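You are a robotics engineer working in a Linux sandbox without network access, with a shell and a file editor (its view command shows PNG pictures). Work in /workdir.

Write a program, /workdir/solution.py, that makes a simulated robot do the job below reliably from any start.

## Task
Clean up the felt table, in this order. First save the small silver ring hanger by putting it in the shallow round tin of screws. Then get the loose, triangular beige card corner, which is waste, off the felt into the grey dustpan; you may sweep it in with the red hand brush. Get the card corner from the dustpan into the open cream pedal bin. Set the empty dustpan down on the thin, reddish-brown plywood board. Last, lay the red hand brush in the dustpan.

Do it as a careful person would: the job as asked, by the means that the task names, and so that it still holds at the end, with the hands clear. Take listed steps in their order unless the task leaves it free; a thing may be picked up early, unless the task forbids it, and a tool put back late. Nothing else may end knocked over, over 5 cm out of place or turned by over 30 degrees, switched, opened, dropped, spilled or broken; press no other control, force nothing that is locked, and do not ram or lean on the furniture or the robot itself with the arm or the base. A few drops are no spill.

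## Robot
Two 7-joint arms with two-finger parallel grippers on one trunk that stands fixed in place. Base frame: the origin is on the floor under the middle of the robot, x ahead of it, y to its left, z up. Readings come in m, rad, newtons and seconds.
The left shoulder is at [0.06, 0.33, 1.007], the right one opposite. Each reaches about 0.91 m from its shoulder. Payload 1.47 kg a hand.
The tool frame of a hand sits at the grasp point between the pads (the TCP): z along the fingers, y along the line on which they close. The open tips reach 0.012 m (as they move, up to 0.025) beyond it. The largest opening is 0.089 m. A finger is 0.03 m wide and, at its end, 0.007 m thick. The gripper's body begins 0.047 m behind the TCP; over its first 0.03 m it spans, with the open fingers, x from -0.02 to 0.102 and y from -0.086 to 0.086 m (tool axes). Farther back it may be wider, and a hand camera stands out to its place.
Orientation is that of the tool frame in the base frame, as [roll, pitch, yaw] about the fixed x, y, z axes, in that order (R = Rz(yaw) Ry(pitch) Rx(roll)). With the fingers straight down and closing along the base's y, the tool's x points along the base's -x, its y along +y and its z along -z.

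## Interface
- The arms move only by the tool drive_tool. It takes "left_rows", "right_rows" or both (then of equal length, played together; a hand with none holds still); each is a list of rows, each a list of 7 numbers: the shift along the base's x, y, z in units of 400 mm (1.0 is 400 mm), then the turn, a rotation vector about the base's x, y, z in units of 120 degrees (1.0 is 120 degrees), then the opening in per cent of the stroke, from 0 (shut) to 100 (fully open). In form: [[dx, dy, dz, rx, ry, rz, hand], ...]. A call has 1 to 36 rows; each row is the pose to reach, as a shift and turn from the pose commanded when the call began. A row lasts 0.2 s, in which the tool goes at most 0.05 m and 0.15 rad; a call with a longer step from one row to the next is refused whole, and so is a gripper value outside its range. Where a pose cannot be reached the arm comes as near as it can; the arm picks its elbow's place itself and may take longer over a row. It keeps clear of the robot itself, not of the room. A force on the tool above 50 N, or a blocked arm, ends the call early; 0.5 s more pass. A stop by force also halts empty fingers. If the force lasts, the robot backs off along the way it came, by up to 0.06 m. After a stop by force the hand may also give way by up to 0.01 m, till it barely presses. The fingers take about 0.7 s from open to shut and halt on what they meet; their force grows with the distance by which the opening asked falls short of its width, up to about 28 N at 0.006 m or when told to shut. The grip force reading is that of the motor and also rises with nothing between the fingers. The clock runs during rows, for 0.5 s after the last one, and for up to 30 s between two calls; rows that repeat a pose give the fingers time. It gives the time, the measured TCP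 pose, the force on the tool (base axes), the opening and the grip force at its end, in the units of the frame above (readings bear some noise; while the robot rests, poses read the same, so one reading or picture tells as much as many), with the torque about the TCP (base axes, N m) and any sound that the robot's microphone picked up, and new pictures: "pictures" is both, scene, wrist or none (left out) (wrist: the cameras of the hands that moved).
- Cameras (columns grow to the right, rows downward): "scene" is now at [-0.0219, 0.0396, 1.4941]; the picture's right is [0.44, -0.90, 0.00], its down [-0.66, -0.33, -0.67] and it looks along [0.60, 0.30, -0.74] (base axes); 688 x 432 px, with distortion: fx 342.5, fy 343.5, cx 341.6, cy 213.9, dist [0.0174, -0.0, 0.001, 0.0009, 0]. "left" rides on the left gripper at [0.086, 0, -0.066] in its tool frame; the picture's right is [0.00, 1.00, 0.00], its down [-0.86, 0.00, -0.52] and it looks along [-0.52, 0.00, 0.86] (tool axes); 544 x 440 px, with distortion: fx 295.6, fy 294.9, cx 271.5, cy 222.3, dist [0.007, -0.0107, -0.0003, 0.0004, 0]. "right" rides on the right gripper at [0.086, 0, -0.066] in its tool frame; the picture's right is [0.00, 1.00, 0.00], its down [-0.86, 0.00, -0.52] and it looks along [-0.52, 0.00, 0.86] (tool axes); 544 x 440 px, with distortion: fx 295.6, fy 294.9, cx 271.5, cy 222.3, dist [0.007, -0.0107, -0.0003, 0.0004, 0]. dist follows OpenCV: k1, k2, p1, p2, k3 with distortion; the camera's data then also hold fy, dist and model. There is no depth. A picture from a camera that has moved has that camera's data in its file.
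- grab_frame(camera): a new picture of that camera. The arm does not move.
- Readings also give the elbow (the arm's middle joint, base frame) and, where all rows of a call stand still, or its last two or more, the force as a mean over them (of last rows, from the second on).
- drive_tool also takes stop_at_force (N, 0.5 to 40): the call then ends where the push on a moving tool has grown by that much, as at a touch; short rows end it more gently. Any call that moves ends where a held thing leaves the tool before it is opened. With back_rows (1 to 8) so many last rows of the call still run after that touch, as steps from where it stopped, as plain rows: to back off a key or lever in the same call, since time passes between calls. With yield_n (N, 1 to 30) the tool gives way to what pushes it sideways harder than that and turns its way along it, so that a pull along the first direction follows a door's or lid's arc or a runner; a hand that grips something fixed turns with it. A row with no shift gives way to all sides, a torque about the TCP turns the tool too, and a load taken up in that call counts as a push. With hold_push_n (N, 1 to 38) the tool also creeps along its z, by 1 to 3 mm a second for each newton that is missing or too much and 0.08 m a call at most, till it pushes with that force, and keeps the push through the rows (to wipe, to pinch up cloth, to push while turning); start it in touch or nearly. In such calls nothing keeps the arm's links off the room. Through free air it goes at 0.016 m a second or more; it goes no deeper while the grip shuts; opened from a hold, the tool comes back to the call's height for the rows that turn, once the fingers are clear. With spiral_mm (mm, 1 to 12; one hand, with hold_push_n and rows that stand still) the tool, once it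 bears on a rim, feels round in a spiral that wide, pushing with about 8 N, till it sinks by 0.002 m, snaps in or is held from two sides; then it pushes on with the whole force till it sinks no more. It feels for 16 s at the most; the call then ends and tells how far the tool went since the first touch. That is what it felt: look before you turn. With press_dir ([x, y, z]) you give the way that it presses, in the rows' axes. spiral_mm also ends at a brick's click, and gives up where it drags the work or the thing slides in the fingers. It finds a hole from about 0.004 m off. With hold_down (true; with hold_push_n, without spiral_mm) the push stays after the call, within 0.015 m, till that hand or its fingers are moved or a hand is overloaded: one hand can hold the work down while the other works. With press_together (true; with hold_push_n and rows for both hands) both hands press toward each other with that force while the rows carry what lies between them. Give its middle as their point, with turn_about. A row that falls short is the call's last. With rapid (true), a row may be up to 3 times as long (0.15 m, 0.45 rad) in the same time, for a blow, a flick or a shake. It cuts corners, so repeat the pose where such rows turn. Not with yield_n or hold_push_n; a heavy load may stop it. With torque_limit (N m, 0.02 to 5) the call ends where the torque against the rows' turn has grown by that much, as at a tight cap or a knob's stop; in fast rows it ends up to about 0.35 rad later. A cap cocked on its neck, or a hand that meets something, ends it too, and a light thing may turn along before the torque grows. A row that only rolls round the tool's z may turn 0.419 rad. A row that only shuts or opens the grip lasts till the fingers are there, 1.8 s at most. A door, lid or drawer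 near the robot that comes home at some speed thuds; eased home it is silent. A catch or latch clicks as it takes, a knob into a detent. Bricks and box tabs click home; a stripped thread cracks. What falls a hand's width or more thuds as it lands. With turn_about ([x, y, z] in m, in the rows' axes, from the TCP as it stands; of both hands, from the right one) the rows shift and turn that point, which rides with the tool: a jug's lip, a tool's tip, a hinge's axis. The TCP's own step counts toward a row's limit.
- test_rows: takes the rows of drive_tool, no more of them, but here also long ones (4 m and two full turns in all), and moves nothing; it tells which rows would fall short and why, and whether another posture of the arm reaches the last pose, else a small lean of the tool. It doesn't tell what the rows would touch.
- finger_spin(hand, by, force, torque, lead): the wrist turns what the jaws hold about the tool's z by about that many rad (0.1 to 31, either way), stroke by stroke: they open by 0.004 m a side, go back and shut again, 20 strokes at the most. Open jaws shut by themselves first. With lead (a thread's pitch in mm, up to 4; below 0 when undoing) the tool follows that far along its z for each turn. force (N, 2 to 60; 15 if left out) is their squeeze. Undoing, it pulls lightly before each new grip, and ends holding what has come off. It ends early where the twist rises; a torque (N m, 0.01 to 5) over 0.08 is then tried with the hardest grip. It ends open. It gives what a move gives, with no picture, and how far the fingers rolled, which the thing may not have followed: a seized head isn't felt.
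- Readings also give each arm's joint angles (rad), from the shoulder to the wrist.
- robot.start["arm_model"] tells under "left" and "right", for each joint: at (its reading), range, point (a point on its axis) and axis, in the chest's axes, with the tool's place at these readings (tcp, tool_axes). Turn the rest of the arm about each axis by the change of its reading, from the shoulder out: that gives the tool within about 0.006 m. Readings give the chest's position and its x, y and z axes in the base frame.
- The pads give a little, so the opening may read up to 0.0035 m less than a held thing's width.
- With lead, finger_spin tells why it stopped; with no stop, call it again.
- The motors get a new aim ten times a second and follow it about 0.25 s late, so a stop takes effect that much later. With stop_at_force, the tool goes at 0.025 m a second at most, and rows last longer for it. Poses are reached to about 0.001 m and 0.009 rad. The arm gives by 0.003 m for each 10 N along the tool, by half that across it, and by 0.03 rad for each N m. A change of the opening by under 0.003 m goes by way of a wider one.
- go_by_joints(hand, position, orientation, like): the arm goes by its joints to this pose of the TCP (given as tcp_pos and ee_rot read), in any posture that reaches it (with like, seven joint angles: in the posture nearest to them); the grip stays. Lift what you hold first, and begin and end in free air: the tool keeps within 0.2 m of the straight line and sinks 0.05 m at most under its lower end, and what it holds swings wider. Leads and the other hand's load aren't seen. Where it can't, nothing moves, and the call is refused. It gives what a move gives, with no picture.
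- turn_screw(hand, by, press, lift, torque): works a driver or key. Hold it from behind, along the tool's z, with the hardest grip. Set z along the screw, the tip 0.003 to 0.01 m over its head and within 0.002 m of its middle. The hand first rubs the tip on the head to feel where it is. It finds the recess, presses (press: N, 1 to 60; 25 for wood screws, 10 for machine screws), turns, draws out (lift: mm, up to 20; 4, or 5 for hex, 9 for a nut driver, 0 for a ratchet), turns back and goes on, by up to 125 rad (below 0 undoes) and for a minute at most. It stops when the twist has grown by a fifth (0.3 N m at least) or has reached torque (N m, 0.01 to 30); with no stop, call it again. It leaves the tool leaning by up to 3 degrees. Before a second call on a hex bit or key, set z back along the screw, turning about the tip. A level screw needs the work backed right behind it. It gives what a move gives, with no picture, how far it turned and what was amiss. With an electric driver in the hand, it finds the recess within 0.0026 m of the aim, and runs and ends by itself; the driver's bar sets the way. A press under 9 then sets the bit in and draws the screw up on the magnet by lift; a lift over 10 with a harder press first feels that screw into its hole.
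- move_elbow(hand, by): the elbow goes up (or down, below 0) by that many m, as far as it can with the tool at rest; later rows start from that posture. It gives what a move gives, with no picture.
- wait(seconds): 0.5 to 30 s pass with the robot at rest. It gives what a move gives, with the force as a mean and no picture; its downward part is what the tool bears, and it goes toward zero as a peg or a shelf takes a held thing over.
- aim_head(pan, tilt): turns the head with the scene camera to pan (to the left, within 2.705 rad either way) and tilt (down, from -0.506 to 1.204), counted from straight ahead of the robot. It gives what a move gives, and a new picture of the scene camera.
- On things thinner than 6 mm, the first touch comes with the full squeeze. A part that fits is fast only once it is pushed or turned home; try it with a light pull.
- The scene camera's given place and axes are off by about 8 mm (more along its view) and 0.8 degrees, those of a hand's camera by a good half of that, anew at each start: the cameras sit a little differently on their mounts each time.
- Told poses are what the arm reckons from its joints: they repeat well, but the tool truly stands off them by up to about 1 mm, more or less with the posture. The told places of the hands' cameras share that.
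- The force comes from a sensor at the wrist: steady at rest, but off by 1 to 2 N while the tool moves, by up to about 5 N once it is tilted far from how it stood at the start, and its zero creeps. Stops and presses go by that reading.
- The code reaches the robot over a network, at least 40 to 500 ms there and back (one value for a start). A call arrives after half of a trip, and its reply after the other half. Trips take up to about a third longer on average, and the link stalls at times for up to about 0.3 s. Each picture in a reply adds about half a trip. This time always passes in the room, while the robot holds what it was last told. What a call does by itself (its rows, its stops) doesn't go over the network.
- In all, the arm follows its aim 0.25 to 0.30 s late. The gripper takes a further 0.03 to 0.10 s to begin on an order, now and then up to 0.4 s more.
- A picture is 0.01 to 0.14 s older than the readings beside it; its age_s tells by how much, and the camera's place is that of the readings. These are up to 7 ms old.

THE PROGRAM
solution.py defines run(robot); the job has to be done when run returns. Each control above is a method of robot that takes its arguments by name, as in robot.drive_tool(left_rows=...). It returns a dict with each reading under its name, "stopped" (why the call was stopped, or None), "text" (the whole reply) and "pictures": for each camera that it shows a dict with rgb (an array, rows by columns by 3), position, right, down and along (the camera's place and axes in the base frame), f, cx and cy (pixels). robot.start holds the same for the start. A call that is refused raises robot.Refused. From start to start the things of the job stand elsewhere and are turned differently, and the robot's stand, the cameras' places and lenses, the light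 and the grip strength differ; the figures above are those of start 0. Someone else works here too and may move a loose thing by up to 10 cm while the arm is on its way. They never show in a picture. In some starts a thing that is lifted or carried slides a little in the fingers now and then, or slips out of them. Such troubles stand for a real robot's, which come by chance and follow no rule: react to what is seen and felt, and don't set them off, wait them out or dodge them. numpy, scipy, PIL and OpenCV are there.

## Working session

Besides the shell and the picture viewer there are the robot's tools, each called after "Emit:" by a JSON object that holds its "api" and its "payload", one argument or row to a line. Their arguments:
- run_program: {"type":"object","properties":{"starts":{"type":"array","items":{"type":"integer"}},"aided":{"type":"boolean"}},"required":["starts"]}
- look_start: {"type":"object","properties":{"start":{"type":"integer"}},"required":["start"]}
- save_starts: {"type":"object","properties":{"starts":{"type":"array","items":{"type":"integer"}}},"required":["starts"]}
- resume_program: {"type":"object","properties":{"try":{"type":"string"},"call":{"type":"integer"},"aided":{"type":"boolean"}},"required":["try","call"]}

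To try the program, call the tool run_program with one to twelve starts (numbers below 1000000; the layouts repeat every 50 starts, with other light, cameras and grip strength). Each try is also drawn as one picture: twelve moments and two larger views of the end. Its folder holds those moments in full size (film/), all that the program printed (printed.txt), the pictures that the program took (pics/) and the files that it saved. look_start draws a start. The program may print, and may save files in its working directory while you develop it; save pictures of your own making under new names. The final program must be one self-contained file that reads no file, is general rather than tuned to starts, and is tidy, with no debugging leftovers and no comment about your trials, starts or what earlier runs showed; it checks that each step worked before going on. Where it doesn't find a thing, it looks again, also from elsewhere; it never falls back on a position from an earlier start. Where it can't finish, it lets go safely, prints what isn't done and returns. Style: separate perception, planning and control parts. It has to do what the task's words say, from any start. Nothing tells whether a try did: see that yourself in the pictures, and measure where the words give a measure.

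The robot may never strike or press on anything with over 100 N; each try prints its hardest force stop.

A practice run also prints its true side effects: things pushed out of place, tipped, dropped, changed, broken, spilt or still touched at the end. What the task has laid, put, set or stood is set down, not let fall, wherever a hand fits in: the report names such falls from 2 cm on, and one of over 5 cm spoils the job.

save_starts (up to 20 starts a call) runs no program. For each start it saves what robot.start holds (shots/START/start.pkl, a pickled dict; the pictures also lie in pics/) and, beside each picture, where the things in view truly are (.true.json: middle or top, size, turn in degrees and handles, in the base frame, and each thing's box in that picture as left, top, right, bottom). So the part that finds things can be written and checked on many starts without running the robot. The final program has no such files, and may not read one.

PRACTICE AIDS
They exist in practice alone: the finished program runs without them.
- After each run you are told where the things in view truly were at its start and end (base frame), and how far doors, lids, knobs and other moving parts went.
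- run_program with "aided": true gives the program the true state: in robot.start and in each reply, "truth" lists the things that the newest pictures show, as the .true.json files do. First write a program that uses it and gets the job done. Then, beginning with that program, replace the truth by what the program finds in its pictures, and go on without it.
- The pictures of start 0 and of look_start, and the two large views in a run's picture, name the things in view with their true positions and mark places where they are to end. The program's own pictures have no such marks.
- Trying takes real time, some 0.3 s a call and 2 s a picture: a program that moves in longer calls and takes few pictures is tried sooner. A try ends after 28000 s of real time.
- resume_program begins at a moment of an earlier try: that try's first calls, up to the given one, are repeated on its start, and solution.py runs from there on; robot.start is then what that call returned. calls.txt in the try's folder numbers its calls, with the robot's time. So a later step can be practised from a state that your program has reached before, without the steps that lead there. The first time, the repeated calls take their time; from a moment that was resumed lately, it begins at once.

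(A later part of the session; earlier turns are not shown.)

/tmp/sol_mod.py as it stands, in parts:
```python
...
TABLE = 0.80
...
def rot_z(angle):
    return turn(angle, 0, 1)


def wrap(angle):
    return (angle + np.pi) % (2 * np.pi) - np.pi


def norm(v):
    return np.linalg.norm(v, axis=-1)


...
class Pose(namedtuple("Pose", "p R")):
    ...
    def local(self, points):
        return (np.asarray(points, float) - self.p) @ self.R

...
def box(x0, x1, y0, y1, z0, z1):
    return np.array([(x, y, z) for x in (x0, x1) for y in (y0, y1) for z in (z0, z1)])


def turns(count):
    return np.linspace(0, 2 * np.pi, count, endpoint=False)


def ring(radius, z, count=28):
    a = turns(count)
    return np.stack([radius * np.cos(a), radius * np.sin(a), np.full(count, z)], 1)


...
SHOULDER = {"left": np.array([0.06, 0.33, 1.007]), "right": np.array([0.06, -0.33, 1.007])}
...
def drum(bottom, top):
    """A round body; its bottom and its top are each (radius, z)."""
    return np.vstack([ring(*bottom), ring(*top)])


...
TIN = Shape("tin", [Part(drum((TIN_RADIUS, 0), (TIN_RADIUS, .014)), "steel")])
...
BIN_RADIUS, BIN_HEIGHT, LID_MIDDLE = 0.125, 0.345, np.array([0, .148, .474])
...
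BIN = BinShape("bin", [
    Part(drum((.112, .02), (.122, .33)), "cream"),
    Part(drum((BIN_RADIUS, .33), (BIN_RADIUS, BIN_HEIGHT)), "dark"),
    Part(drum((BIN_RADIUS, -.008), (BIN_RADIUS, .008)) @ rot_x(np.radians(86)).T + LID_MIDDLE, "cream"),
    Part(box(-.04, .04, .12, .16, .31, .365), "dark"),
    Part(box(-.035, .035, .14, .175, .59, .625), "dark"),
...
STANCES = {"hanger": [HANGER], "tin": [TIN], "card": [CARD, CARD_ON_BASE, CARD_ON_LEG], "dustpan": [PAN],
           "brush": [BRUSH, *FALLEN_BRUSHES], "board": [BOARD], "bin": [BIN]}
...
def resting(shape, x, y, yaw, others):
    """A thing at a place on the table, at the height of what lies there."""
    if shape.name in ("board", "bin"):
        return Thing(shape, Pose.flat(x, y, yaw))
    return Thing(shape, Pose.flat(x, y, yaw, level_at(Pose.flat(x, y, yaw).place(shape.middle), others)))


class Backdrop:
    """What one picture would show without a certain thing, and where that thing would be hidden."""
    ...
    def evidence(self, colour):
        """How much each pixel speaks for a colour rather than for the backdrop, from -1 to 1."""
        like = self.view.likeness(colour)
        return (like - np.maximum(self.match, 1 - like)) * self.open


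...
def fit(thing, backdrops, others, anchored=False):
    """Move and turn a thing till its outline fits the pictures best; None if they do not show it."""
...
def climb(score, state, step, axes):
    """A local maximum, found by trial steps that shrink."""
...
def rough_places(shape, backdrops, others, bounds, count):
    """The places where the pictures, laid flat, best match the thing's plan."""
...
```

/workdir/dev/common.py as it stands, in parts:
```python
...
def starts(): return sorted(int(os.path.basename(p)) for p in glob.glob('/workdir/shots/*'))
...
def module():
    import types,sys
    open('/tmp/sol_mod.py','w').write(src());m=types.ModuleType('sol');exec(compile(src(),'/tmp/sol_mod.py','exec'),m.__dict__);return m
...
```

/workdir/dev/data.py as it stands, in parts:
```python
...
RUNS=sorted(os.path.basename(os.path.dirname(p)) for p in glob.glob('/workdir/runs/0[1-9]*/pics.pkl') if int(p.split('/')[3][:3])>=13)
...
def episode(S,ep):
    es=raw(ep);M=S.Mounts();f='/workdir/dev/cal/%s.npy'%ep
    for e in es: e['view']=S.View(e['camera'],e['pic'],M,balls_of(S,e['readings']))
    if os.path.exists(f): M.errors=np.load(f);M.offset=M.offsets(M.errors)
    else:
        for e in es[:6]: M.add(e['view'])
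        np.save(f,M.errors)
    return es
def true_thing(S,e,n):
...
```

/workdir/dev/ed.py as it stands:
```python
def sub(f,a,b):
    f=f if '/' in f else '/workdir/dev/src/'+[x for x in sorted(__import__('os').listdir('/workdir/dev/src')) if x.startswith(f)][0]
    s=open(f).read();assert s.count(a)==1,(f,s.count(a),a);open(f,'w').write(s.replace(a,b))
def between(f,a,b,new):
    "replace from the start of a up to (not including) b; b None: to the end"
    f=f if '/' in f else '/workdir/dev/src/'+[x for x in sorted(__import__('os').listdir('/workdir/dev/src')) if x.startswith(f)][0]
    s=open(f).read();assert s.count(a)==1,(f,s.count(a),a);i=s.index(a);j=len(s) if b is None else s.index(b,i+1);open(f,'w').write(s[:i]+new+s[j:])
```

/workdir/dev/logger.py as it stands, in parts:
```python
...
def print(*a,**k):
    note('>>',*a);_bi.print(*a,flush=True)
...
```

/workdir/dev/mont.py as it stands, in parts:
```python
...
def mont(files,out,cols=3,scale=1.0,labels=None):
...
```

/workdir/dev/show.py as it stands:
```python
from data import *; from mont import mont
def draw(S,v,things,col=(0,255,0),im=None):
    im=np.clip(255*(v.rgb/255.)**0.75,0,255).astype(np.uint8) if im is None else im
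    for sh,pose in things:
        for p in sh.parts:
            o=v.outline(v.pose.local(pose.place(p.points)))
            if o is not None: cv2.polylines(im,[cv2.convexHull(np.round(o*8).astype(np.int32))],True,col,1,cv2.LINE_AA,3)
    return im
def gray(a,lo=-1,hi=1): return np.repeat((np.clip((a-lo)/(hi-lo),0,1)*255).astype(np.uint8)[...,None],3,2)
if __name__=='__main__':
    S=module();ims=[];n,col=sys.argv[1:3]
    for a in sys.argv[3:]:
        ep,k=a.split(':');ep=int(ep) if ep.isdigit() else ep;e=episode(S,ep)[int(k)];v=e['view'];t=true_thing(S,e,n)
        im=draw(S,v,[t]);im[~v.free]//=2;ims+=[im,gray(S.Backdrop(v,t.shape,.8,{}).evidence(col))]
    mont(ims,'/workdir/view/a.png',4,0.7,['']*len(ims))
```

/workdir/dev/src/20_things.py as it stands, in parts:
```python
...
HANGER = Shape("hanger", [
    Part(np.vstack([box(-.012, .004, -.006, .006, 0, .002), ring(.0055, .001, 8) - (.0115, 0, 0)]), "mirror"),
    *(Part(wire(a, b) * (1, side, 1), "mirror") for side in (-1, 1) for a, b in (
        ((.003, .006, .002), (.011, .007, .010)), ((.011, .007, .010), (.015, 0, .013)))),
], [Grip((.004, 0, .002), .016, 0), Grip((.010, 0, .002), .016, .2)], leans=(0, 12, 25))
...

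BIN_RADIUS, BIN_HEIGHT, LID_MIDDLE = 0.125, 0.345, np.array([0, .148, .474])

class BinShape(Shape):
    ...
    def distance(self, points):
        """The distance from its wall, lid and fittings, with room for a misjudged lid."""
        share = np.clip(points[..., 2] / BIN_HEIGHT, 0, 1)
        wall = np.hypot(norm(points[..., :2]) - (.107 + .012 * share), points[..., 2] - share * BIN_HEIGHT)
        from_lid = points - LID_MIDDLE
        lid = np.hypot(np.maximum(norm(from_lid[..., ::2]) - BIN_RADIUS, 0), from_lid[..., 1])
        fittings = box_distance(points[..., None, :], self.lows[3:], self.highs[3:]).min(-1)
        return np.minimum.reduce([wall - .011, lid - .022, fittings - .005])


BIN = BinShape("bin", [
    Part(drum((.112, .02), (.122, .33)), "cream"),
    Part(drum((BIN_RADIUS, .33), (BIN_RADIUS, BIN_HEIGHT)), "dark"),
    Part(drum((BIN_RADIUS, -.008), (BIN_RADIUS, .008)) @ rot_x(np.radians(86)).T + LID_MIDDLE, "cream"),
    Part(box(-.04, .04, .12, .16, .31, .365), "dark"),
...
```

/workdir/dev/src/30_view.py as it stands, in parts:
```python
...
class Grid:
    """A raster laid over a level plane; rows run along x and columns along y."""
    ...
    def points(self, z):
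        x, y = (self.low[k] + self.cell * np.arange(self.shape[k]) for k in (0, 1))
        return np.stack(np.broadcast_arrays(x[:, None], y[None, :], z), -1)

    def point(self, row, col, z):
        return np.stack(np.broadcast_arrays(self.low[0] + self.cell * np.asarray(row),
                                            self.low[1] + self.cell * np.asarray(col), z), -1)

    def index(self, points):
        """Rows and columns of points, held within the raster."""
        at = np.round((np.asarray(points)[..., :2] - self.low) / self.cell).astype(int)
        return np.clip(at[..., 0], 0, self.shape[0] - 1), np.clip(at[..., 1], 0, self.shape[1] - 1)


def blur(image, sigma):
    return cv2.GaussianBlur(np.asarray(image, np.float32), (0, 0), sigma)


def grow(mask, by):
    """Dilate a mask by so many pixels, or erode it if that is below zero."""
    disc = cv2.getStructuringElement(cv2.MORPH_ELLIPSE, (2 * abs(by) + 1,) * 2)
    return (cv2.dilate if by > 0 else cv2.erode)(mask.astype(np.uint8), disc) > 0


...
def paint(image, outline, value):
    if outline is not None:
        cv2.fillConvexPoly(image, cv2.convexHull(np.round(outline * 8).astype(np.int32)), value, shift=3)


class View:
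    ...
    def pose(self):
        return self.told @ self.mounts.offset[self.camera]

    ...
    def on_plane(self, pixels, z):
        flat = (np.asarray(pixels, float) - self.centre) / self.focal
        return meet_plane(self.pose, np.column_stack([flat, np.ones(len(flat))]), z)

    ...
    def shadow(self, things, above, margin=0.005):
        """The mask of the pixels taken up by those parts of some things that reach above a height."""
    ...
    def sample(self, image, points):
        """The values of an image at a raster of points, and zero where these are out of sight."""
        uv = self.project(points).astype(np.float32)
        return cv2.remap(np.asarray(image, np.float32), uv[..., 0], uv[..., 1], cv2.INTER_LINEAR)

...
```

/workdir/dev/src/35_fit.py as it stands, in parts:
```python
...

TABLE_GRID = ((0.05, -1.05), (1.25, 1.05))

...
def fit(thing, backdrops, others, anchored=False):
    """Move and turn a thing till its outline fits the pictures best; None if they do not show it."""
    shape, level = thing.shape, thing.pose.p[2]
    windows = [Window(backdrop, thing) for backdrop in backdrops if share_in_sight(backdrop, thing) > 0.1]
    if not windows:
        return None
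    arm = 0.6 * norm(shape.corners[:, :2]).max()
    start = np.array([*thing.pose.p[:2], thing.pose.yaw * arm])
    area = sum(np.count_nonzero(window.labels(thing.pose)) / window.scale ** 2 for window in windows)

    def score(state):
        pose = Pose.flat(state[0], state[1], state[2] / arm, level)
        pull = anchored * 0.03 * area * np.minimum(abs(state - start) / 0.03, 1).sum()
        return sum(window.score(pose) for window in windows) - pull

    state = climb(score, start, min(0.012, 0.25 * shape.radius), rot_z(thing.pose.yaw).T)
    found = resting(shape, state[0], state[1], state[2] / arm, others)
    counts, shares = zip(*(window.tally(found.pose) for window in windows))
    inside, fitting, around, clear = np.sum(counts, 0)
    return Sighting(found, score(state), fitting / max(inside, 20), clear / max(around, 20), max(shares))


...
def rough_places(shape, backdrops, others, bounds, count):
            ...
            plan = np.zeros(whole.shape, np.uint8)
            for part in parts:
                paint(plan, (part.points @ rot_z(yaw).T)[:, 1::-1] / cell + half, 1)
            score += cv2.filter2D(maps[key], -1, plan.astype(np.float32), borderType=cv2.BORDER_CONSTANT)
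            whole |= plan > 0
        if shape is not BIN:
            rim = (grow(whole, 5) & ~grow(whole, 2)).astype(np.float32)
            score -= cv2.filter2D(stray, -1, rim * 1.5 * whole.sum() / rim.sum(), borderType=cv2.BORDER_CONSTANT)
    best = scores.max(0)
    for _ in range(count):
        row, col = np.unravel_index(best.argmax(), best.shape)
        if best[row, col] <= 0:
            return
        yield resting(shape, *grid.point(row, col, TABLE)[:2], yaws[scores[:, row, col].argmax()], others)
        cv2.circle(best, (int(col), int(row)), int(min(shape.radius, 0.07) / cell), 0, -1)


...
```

View /workdir/view/a.png

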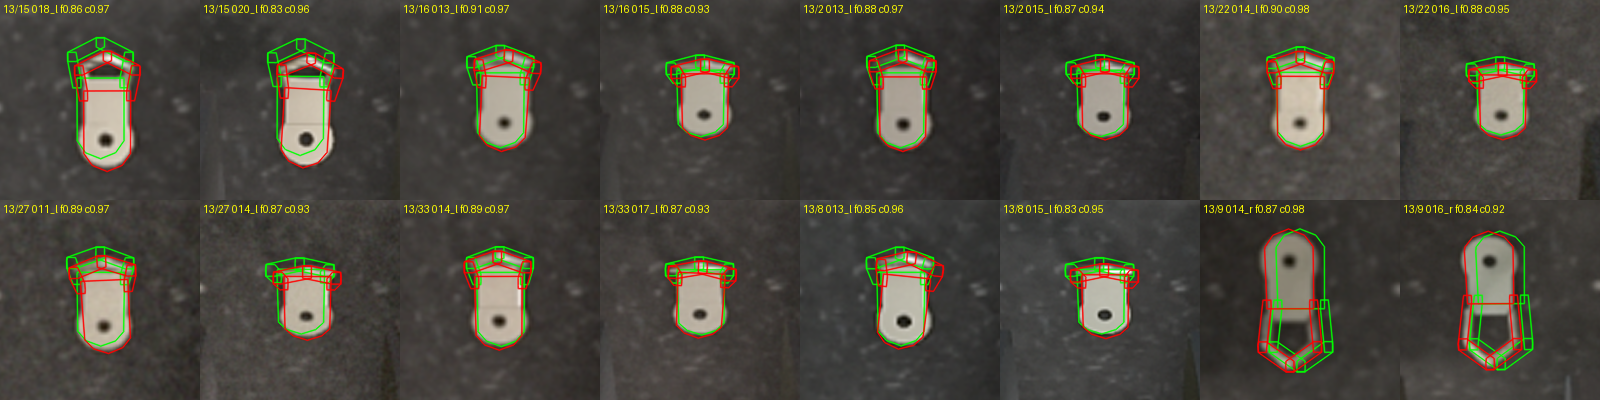

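```bash
cd /workdir/dev; python3 - <<'E'
from ed import *
sub('20','box(-.012, .004, -.006, .006, 0, .002), ring(.0055, .001, 8) - (.0115, 0, 0)','box(-.011, .005, -.0058, .0058, 0, .002), ring(.0064, .001, 8) - (.011, 0, 0)')
sub('20','((.003, .006, .002), (.011, .007, .010)), ((.011, .007, .010), (.015, 0, .013))','((.004, .0052, .002), (.011, .0063, .009)), ((.011, .0063, .009), (.0145, 0, .0125))')
sub('20','np.array([0, .148, .474])','np.array([0, .143, .474])')
sub('20','(.107 + .012 * share)','(.112 + .006 * share)')
sub('20','drum((.112, .02), (.122, .33))','drum((.119, .022), (.12, .34))')
sub('20','drum((BIN_RADIUS, .33), (BIN_RADIUS, BIN_HEIGHT))','drum((BIN_RADIUS, .34), (BIN_RADIUS, BIN_HEIGHT))')
sub('20','drum((BIN_RADIUS, -.008), (BIN_RADIUS, .008))','drum((.123, -.008), (.123, .008))')
sub('35','''    best = scores.max(0)
''','''    reach = np.minimum(*(norm(grid.points(TABLE) - shoulder) for shoulder in SHOULDER.values()))
    best = scores.max(0) * (reach < 0.92 + 1.3 * min(shape.radius, 0.15))
''')
sub('35','''    state = climb(score, start, min''','''    state = start
    if shape is BIN:
        state = climb(score, state, 0.012, np.eye(3)[:2])
        state = max((state + (0, 0, yaw * arm) for yaw in wrap(turns(18))), key=score)
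    state = climb(score, state, min''')
sub('35','TABLE_GRID = ((0.05, -1.05), (1.25, 1.05))','TABLE_GRID = ((0.1, -1.2), (1.2, 1.2))')
E
cat > tfind.py <<'E'
from data import *
S=module();names=sys.argv[1].split(',');eps=[int(a) if a.isdigit() else a for a in sys.argv[2:]]
def err(th,tr):
    sym={'board':np.pi,'tin':1e-6}.get(th.shape.name,2*np.pi);d=(th.pose.yaw-tr.pose.yaw+sym/2)%sym-sym/2
    return np.linalg.norm((th.pose.p-tr.pose.p)[:2])*1000,np.degrees(d)
R={n:[] for n in names}
for ep in eps:
    es=[e for e in episode(S,ep) if e['stage']=='survey'];T={n:true_thing(S,es[0],n) for n in S.STANCES};T={n:t for n,t in T.items() if t}
    for n in names:
        t0=time.time();order=['bin','dustpan','board','card','tin','brush','hanger'];others={k:T[k] for k in order[:order.index(n)] if k in T};sh=S.STANCES[n][0]
        B=[S.Backdrop(e['view'],sh,0.8,others) for e in es];out=[]
        for c in S.rough_places(sh,B,others,S.TABLE_GRID,4):
            s=S.fit(c,B,others)
            if s: out.append((*(err(s.thing,T[n]) if n in T else (999,0)),s.score,s.fill,s.clear,s.seen,*s.thing.pose.p[:2]))
        R[n].append((ep,np.array(out).reshape(-1,8),time.time()-t0))
np.set_printoptions(precision=2,suppress=True,linewidth=200)
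for n in names:
    lim=150 if n in('dustpan','brush','bin','board') else 25;best=[];false=[];miss=[]
    for ep,o,t in R[n]:
        near=o[o[:,0]<lim]
        if len(near): best.append((ep,near[near[:,2].argmax()]))
        else: miss.append(ep)
        false+=[(ep,r) for r in o[o[:,0]>=lim]]
    b=abs(np.array([r for e,r in best]));print('==',n,'time %.1f'%np.mean([t for _,_,t in R[n]]),'missed',miss)
    print(' err mm',np.percentile(b[:,0],[50,90,100]),'deg',np.percentile(b[:,1],[50,90,100]),'fill',np.percentile(b[:,3],[0,10,50]),'clear',np.percentile(b[:,4],[0,10,50]))
    for e,r in best:
        if r[0]>15 or abs(r[1])>8 and n!='hanger' or r[3]<0.7: print('  bad',e,r[:6])
    for e,r in sorted(false,key=lambda f:-f[1][3]-f[1][4])[:3]: print('  false',e,r)
E
(OMP_NUM_THREADS=1 timeout 550 python3 tfind.py bin,dustpan,board,brush $(seq 0 39) $(ls ../runs | grep ^013_) > /tmp/a.txt &  OMP_NUM_THREADS=1 timeout 550 python3 tfind.py card,tin,hanger $(seq 0 39) $(ls ../runs | grep ^013_) > /tmp/b.txt; wait); cat /tmp/a.txt /tmp/b.txt
```

```text
== bin time 0.6 missed [0, 5, 7, 10, 17, 23]
 err mm [ 4.59  9.37 13.53] deg [  0.97   4.45 164.87] fill [0.54 0.95 0.97] clear [0.44 0.5  0.61]
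  bad 1 [    6.07   164.87 22581.57     0.98     0.75     0.8 ]
  bad 28 [   2.43  -11.75 5508.92    0.54    0.61    0.8 ]
  bad 36 [    6.73    14.36 35748.82     0.97     0.66     0.93]
  false 15 [ 571.67  178.   2340.33    0.83    0.72    0.24    1.07    0.61]
  false 013_start8 [ 799.74   10.52 1715.43    0.92    0.58    0.2     1.07    0.87]
  false 013_start8 [ 804.31   13.91 1724.87    0.93    0.56    0.2     1.07    0.87]
== dustpan time 0.5 missed []
 err mm [ 3.86  6.99 10.9 ] deg [0.17 0.68 1.05] fill [0.82 0.92 0.94] clear [0.72 0.92 0.96]
  false 16 [ 820.45  106.99 5612.42    0.93    0.34    1.      1.04   -0.29]
  false 013_start16 [ 828.41  109.03 6829.1     0.93    0.28    1.      1.05   -0.29]
  false 5 [ 777.3   119.9  7118.07    0.94    0.27    1.      1.03   -0.22]
== board time 0.2 missed []
 err mm [ 5.44  8.92 12.14] deg [0.33 0.82 1.18] fill [0.9  0.93 0.97] clear [0.68 0.87 0.91]
== brush time 0.4 missed [8, 9, 15, 18, 21, 31, '013_start9']
 err mm [  8.78  13.52 123.11] deg [  0.48   2.02 179.97] fill [0.65 0.73 0.83] clear [0.53 0.72 0.91]
  bad 22 [  7.53  -0.01 225.25   0.68   0.91   1.  ]
  bad 32 [123.11 179.97 348.44   0.71   0.81   0.97]
  bad 33 [ 11.14   0.04 447.4    0.65   0.99   0.87]
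  bad 38 [ 15.26   0.   551.28   0.83   0.85   0.4 ]
  false 16 [178.16 177.   161.52   0.93   0.61   0.21   0.72   0.73]
  false 14 [ 270.04 -179.02   96.93    0.8     0.38    0.16    0.83    1.12]
  false 38 [1600.22  -25.98  509.83    0.8     0.12    0.19    0.81   -0.98]
== card time 0.7 missed [38]
 err mm [ 4.16  7.66 14.11] deg [0.75 2.18 3.25] fill [0.75 0.88 0.94] clear [0.86 0.91 0.94]
  false 013_start33 [ 304.62  174.   1179.19    0.93    0.65    1.      0.7    -0.29]
  false 17 [ 472.23 -141.5   991.99    0.9     0.67    1.      0.7    -0.33]
  false 33 [302.09 174.   954.5    0.91   0.66   1.     0.7   -0.29]
== tin time 0.2 missed [38]
 err mm [ 3.84  8.36 17.96] deg [0. 0. 0.] fill [0.78 0.81 0.85] clear [0.86 0.93 0.99]
  bad 9 [ 17.96  -0.   189.04   0.78   0.89   1.  ]
  false 28 [197.74  -0.   829.03   0.68   0.97   1.     0.67   0.  ]
  false 15 [175.18  -0.   446.51   0.67   0.94   1.     0.86  -0.14]
  false 32 [162.84   0.   660.25   0.64   0.96   1.     0.66  -0.05]
== hanger time 1.5 missed [0, 1, 3, 7, 8, 9, 11, 12, 13, 14, 17, 19, 22, 23, 24, 26, 27, 28, 30, 31, 32, 33, 36, 37, 38, 39, '013_start22', '013_start27', '013_start33', '013_start8']
 err mm [4.73 8.06 8.87] deg [  0.   178.05 180.  ] fill [0.9  0.91 0.94] clear [0.76 0.79 0.97]
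  false 33 [ 430.04 -168.33   16.04    0.85    0.77    0.95    0.77    0.71]
  false 0 [ 173.93 -112.8   116.32    0.97    0.57    1.      0.74    0.01]
  false 19 [ 356.27 -125.57  130.25    0.99    0.55    1.      0.68    0.  ]
```

```bash
cd /workdir/dev; python3 - <<'E'
from ed import *
between('35','def rough_places',None,'''def rough_places(shape, backdrops, others, bounds, count):
    """The places within reach where the pictures, laid flat, best match the thing's plan."""
    cell = np.clip(shape.radius / 14, 0.002, 0.012)
    grid = Grid(*bounds, cell)
    half = int(norm(shape.corners[:, :2]).max() / cell) + 10
    layers = {}
    for part, low, high in zip(shape.parts, shape.lows[:, 2], shape.highs[:, 2]):
        if part.colour != "dark":
            layers.setdefault((part.colour, round((0.8 * low + 0.2 * high) / 0.02) * 0.02), []).append(part)
    maps = {(colour, z): flat_map(backdrops, [b.evidence(colour) for b in backdrops], grid.points(TABLE + z))
            for colour, z in layers}
    clutter = flat_map(backdrops, [(1 - b.match) * b.open for b in backdrops], grid.points(TABLE))
    clutter_weight = 0 if shape is BIN else 0.7 if shape.radius > 0.1 else 2.0
    yaws = turns(1 if shape is TIN else 12 if shape.radius < 0.03 else 24)
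    scores = np.zeros((len(yaws), *grid.shape), np.float32)
    for score, yaw in zip(scores, yaws):
        whole = np.zeros((2 * half + 1,) * 2, bool)
        for key, parts in layers.items():
            plan = np.zeros(whole.shape, np.uint8)
            for part in parts:
                paint(plan, (part.points @ rot_z(yaw).T)[:, 1::-1] / cell + half, 1)
            score += correlate(maps[key], plan)
            whole |= plan > 0
        rim = grow(whole, 8 if shape.radius < 0.1 else 5) & ~grow(whole, 3)
        score -= correlate(clutter, rim * clutter_weight * whole.sum() / rim.sum())
    reach = np.minimum(*(norm(grid.points(TABLE) - shoulder) for shoulder in SHOULDER.values()))
    best = scores.max(0) * (reach < (1.1 if shape.name in ("brush", "board") else 0.93))
    for _ in range(count):
        row, col = np.unravel_index(best.argmax(), best.shape)
        if best[row, col] <= 0:
            return
        yield resting(shape, *grid.point(row, col, TABLE)[:2], yaws[scores[:, row, col].argmax()], others)
        cv2.circle(best, (int(col), int(row)), int(np.clip(shape.radius, 0.03, 0.08) / cell), 0, -1)


def correlate(image, kernel):
    return cv2.filter2D(image, -1, kernel.astype(np.float32), borderType=cv2.BORDER_CONSTANT)


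def flat_map(backdrops, images, points):
    """The mean of some pictures' values at a raster of points; the nearer pictures count more."""
    total, weight = 0.0, 0.05
    for backdrop, image in zip(backdrops, images):
        near = 1 / np.maximum(norm(points - backdrop.view.pose.p), 0.3) ** 2
        total = total + near * backdrop.view.sample(image, points)
        weight = weight + near * backdrop.view.sample(backdrop.open, points)
    return (total / weight).astype(np.float32)
''')
E
(OMP_NUM_THREADS=1 timeout 550 python3 tfind.py bin,dustpan,board,brush $(seq 0 39) $(ls ../runs | grep ^013_) > /tmp/a.txt &  OMP_NUM_THREADS=1 timeout 550 python3 tfind.py card,tin,hanger $(seq 0 39) $(ls ../runs | grep ^013_) > /tmp/b.txt; wait); cat /tmp/a.txt /tmp/b.txt
```

```text
== bin time 0.5 missed [28]
 err mm [ 5.04  9.92 21.3 ] deg [0.83 2.84 9.54] fill [0.9  0.96 0.97] clear [0.44 0.5  0.62]
  bad 7 [   21.3     -2.82 34261.29     0.98     0.63     0.91]
  bad 36 [    5.78     9.54 35461.7      0.96     0.65     0.92]
  false 10 [  314.8   -115.63 15906.84     0.93     0.38     0.55     0.58     0.76]
  false 10 [  321.65  -116.   16025.56     0.93     0.38     0.54     0.59     0.77]
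  false 17 [ 519.66    5.88 4837.49    1.      0.16    0.61    0.72    0.98]
== dustpan time 0.5 missed []
 err mm [ 3.95  6.49 10.9 ] deg [0.17 0.68 1.02] fill [0.91 0.92 0.94] clear [0.89 0.92 0.96]
  false 5 [ 762.29  123.64 7329.54    0.93    0.22    1.      1.02   -0.2 ]
  false 21 [ 755.23   38.25 6350.92    0.87    0.27    1.      0.99   -0.3 ]
  false 6 [ 653.87  152.48 7462.78    0.93    0.2     1.      0.99   -0.01]
== board time 0.2 missed []
 err mm [ 4.78  8.68 12.4 ] deg [0.33 0.91 1.34] fill [0.89 0.93 0.97] clear [0.68 0.87 0.91]
== brush time 0.4 missed [8, 9, 18, 21, 31, '013_start9']
 err mm [  8.41  13.09 122.71] deg [  0.64   1.78 178.77] fill [0.68 0.73 0.83] clear [0.52 0.72 0.91]
  bad 22 [  7.53  -0.01 225.25   0.68   0.91   1.  ]
  bad 32 [ 122.71 -178.77  345.56    0.7     0.82    0.97]
  false 28 [ 164.8   169.47 1101.94    0.79    0.81    0.47    0.51    0.62]
  false 4 [182.07 175.75 575.4    0.75   0.85   0.33   0.51   0.6 ]
  false 36 [204.26 167.   331.99   0.69   0.9    0.25   0.5    0.64]
== card time 0.9 missed [38]
 err mm [ 4.44  7.76 15.45] deg [0.87 2.05 2.75] fill [0.71 0.88 0.94] clear [0.84 0.91 0.94]
  bad 9 [15.45 -1.75 99.56  0.71  0.84  1.  ]
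  false 35 [319.56 -48.   909.15   0.92   0.66   1.     0.71  -0.28]
  false 18 [552.04  26.75 841.05   0.92   0.66   1.     0.69  -0.19]
  false 013_start33 [ 302.72  173.   1177.28    0.92    0.65    1.      0.7    -0.28]
== tin time 0.3 missed [38]
 err mm [ 3.83  8.49 19.34] deg [0. 0. 0.] fill [0.78 0.81 0.85] clear [0.86 0.93 0.99]
  bad 9 [ 19.34  -0.   190.62   0.78   0.88   1.  ]
  false 28 [198.67   0.   829.7    0.68   0.97   1.     0.67   0.  ]
  false 15 [174.72   0.   447.34   0.67   0.94   1.     0.86  -0.14]
  false 32 [162.84   0.   660.25   0.64   0.96   1.     0.66  -0.05]
== hanger time 1.3 missed []
 err mm [ 4.32  7.04 11.57] deg [0.   3.05 6.11] fill [0.83 0.87 0.91] clear [0.95 0.97 0.98]
  false 11 [ 135.83 -126.11   26.55    0.93    0.96    0.35    0.36    0.3 ]
  false 5 [ 137.73 -135.27   29.18    0.94    0.92    0.42    0.36    0.24]
  false 9 [236.98  96.38  35.49   0.84   0.93   0.71   0.39  -0.75]
```

```bash
cd /workdir/dev; python3 - <<'E'
from show import *
S=module();ims=[]
for ep in (28,38,32):
    for e in episode(S,ep):
        v=e['view'];th=[true_thing(S,e,n) for n in S.STANCES if n in e['T']];im=draw(S,v,th);im[~v.free]//=2;ims.append(im)
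    print(ep,{n:e['T'][n]['centre'] for n in S.STANCES if n in e['T']})
mont(ims,'/workdir/view/a.png',3,0.8,['']*9)
E
```

```text
28 {'hanger': [0.489, 0.33, 0.807], 'tin': [0.501, -0.107, 0.807], 'card': [0.233, 0.012, 0.813], 'dustpan': [0.37, 0.238, 0.832], 'brush': [0.674, 0.587, 0.839], 'board': [0.719, 0.311, 0.802], 'bin': [0.333, 0.618, 0.972]}
38 {'hanger': [0.539, 0.33, 0.807], 'tin': [0.553, -0.041, 0.807], 'card': [0.27, -0.239, 0.813], 'dustpan': [0.42, 0.238, 0.832], 'brush': [0.969, 0.616, 0.839], 'board': [0.75, 0.3, 0.802], 'bin': [0.426, 0.592, 0.972]}
32 {'hanger': [0.489, 0.28, 0.807], 'tin': [0.538, -0.153, 0.807], 'card': [0.42, -0.038, 0.813], 'dustpan': [0.37, 0.188, 0.832], 'brush': [0.908, 0.598, 0.839], 'board': [0.764, 0.288, 0.802], 'bin': [0.3, 0.507, 0.972]}
```

View /workdir/view/a.png

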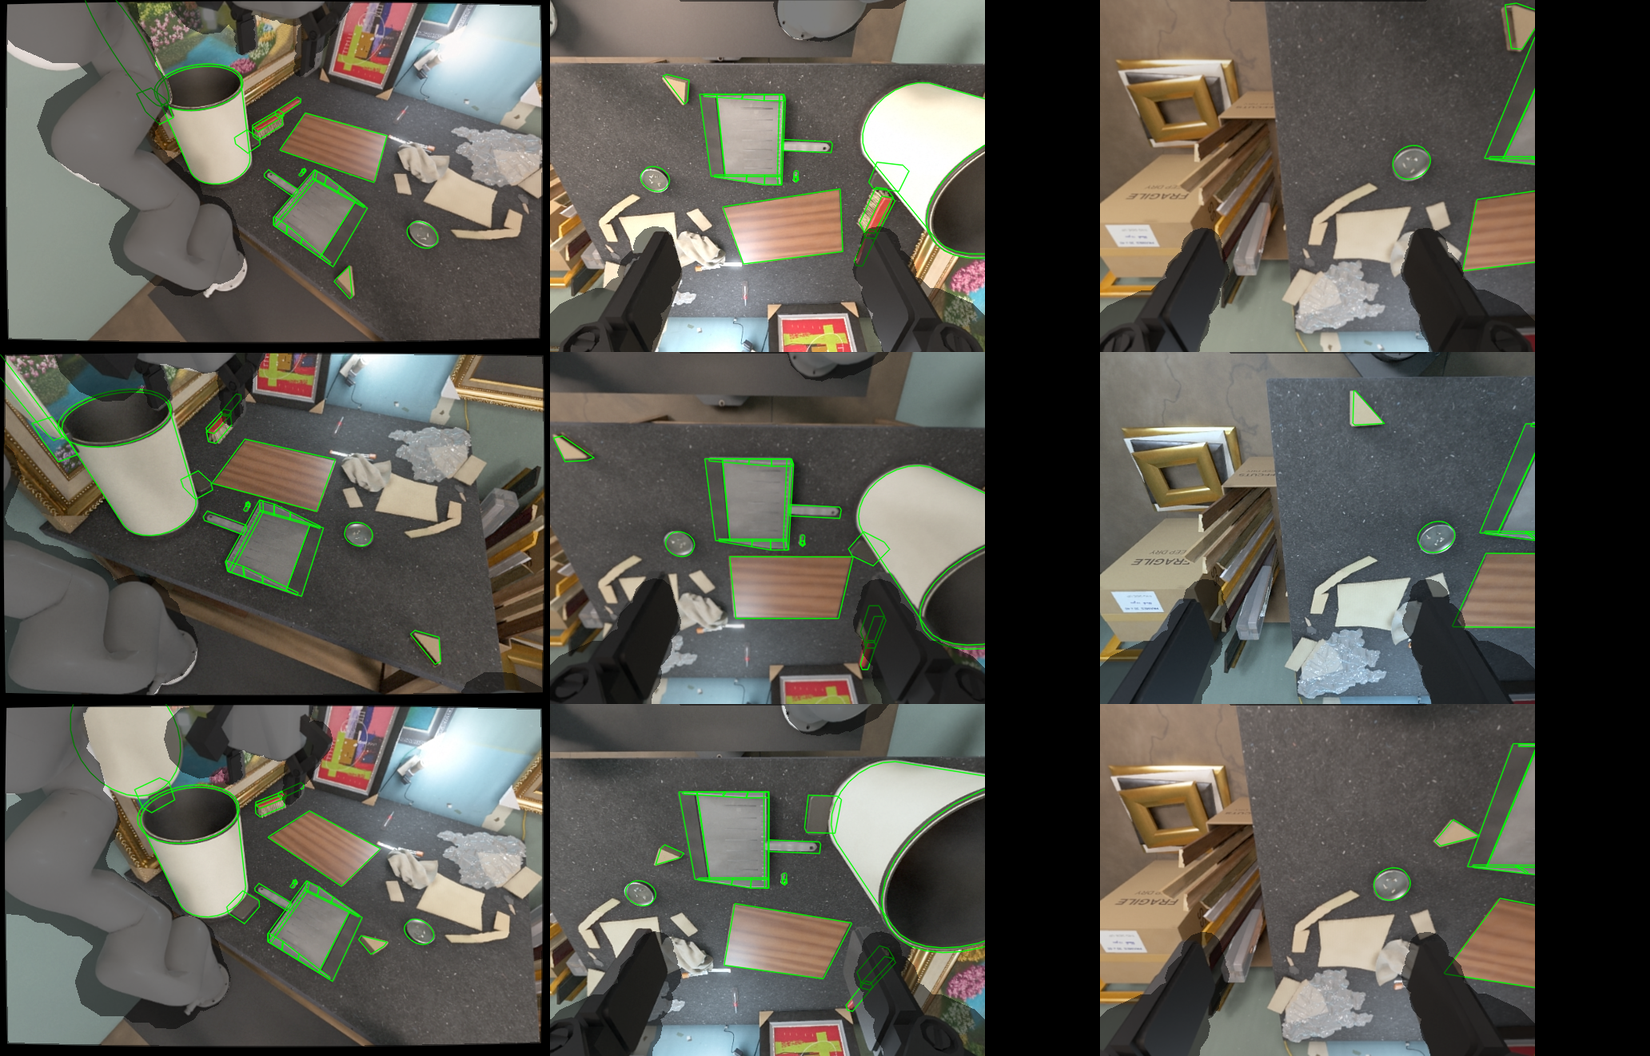

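```bash
cd /workdir/dev; cat > tref.py <<'E'
from data import *
S=module();np.set_printoptions(precision=2,suppress=True,linewidth=200)
def ref(e):
    v=e['view'];th=[true_thing(S,e,n) for n in S.STANCES if n in e['T']];pan=true_thing(S,e0,'dustpan').pose
    r,g,b=np.moveaxis(np.log(S.blur(v.rgb,.6)+5),2,0);c=np.stack([(r+2*g+b)/4,r-g,g-b])
    rows,cols=(a.ravel() for a in np.mgrid[0:v.size[0]:4,0:v.size[1]:4]);P=pan.local(v.on_plane(np.stack([cols,rows],1),.8))
    ok=(v.free&~v.shadow(th,0,.01))[rows,cols]&(P[:,1]>-.17)&(P[:,1]<.6)&(P[:,0]>-.5)&(P[:,0]<np.where(P[:,1]<.12,.55,.1))
    return (np.median(c[:,rows[ok],cols[ok]],1) if ok.sum()>100 else np.full(3,np.nan)),(c-v.colour)[:,0,0],ok.sum()
A=[]
for ep in starts():
    es=episode(S,ep);e0=es[0]
    for e in es:
        a,b,n=ref(e);A.append(a)
        if abs(a-b)[0]>.15 or abs(a-b)[1:].max()>.03: print(e['tag'],a,b,n)
A=np.array(A);A[:,0]=np.exp(A[:,0]);print(np.nanpercentile(A,[0,10,50,90,100],axis=0))
for ep in RUNS[2:4]+RUNS[7:8]:
    es=episode(S,ep);e0=es[0]
    for cam in('scene','left','right'):
        R=[ref(e) for e in es if e['camera']==cam]
        print(ep,cam,'L',' '.join('%.0f/%.0f'%(np.exp(a[0]),np.exp(b[0])) for a,b,n in R));print('   chroma range',np.nanmin([a[1:] for a,b,n in R],0),np.nanmax([a[1:] for a,b,n in R],0))
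E
OMP_NUM_THREADS=1 timeout 500 python3 tref.py 2>&1 | grep -v Warn
```

```text
  print(ep,cam,'L',' '.join('%.0f/%.0f'%(np.exp(a[0]),np.exp(b[0])) for a,b,n in R));print('   chroma range',np.nanmin([a[1:] for a,b,n in R],0),np.nanmax([a[1:] for a,b,n in R],0))
9 s [3.63 0.11 0.1 ] [3.86 0.08 0.1 ] 342
15 r [3.93 0.08 0.08] [3.95 0.1  0.13] 2065
38 r [ 4.12 -0.13 -0.08] [4.36 0.01 0.09] 2236
[[37.89 -0.13 -0.08]
 [43.24  0.    0.01]
 [49.48  0.05  0.05]
 [60.4   0.09  0.08]
 [73.76  0.15  0.12]]
013_start2 scene L 46/47 38/40 42/45 49/50 48/49 41/44 41/45 47/49 47/50 45/47 45/47 43/46 45/47
   chroma range [0.04 0.02] [0.06 0.03]
013_start2 left L 44/43 37/35 39/36 35/34 54/52 43/41 43/42 46/45 45/47 nan/54 48/50 43/46 nan/57 43/44 nan/12 nan/13 nan/13 45/49 48/50 44/48 45/47 38/39 43/41 36/36 34/33 35/34 35/36 35/35 31/33
   chroma range [0.02 0.01] [0.05 0.04]
013_start2 right L 49/51
   chroma range [0.03 0.  ] [0.03 0.  ]
013_start22 scene L 42/45 34/36 39/41 39/42 40/44 41/43 41/43 39/41 39/41 39/42 40/41
   chroma range [0.03 0.06] [0.05 0.08]
013_start22 left L 48/50 50/49 46/42 50/49 67/65 70/65 63/62 51/54 nan/63 54/57 60/18 nan/37 62/15 42/43 43/42 43/43 nan/67 nan/69 nan/66 46/44 45/42 47/45 52/53 48/52 46/47
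   chroma range [0.02 0.05] [0.06 0.07]
013_start22 right L 59/61 71/70 66/65 80/79 56/62 65/77 61/65
   chroma range [0.03 0.06] [0.06 0.07]
013_start9 scene L 38/48 42/45 36/35 50/49 49/48 49/49 48/36 48/34 46/37 48/35 48/37 48/43 41/35
   chroma range [0.1 0.1] [0.11 0.1 ]
013_start9 left L nan/95
   chroma range [nan nan] [nan nan]
013_start9 right L 49/47 33/33 38/37 43/43 70/58 80/64 73/61 71/67 69/65 72/68 58/52 61/75 60/55 56/52 68/80 59/52 52/14 nan/16 53/17 46/46 40/39 43/44 33/31 43/45 62/64 66/71 49/60 47/45 44/41 47/43 50/50 49/49 49/49
   chroma range [0.05 0.05] [0.08 0.09]
```

```bash
cd /workdir/dev; python3 - <<'E'
from show import *
S=module();ims=[];lab=[];ims2=[]
for ep in RUNS[:8]:
    es=episode(S,ep)
    put=[e for e in es if e['stage'][:2]==('put','hanger') and e['camera']!='scene'][:1]+[e for e in es if e['stage'][:2]==('done','hanger')]
    if ep=='013_start2': put=[es[9],es[9]]
    for e in put[-2:]:
        v=e['view'];t=true_thing(S,e,'tin');G=S.Grid(t.pose.p-.05,t.pose.p+.05,.0005);P=G.points(.804)
        ims.append(np.clip(v.sample(v.rgb,P)*1.3,0,255).astype(np.uint8));lab.append(e['tag'])
    for e in [e for e in es if e['stage']==('done','card','bin')]:
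        v=e['view'];t=true_thing(S,e,'bin');G=S.Grid(t.pose.p-.15,t.pose.p+.15,.0015);P=G.points(.84)
        ims2.append(np.clip(v.sample(v.rgb,P)*4,0,255).astype(np.uint8))
mont(ims+ims2,'/workdir/view/a.png',8,1,lab+['']*8)
E
```

```text
(no output)
```

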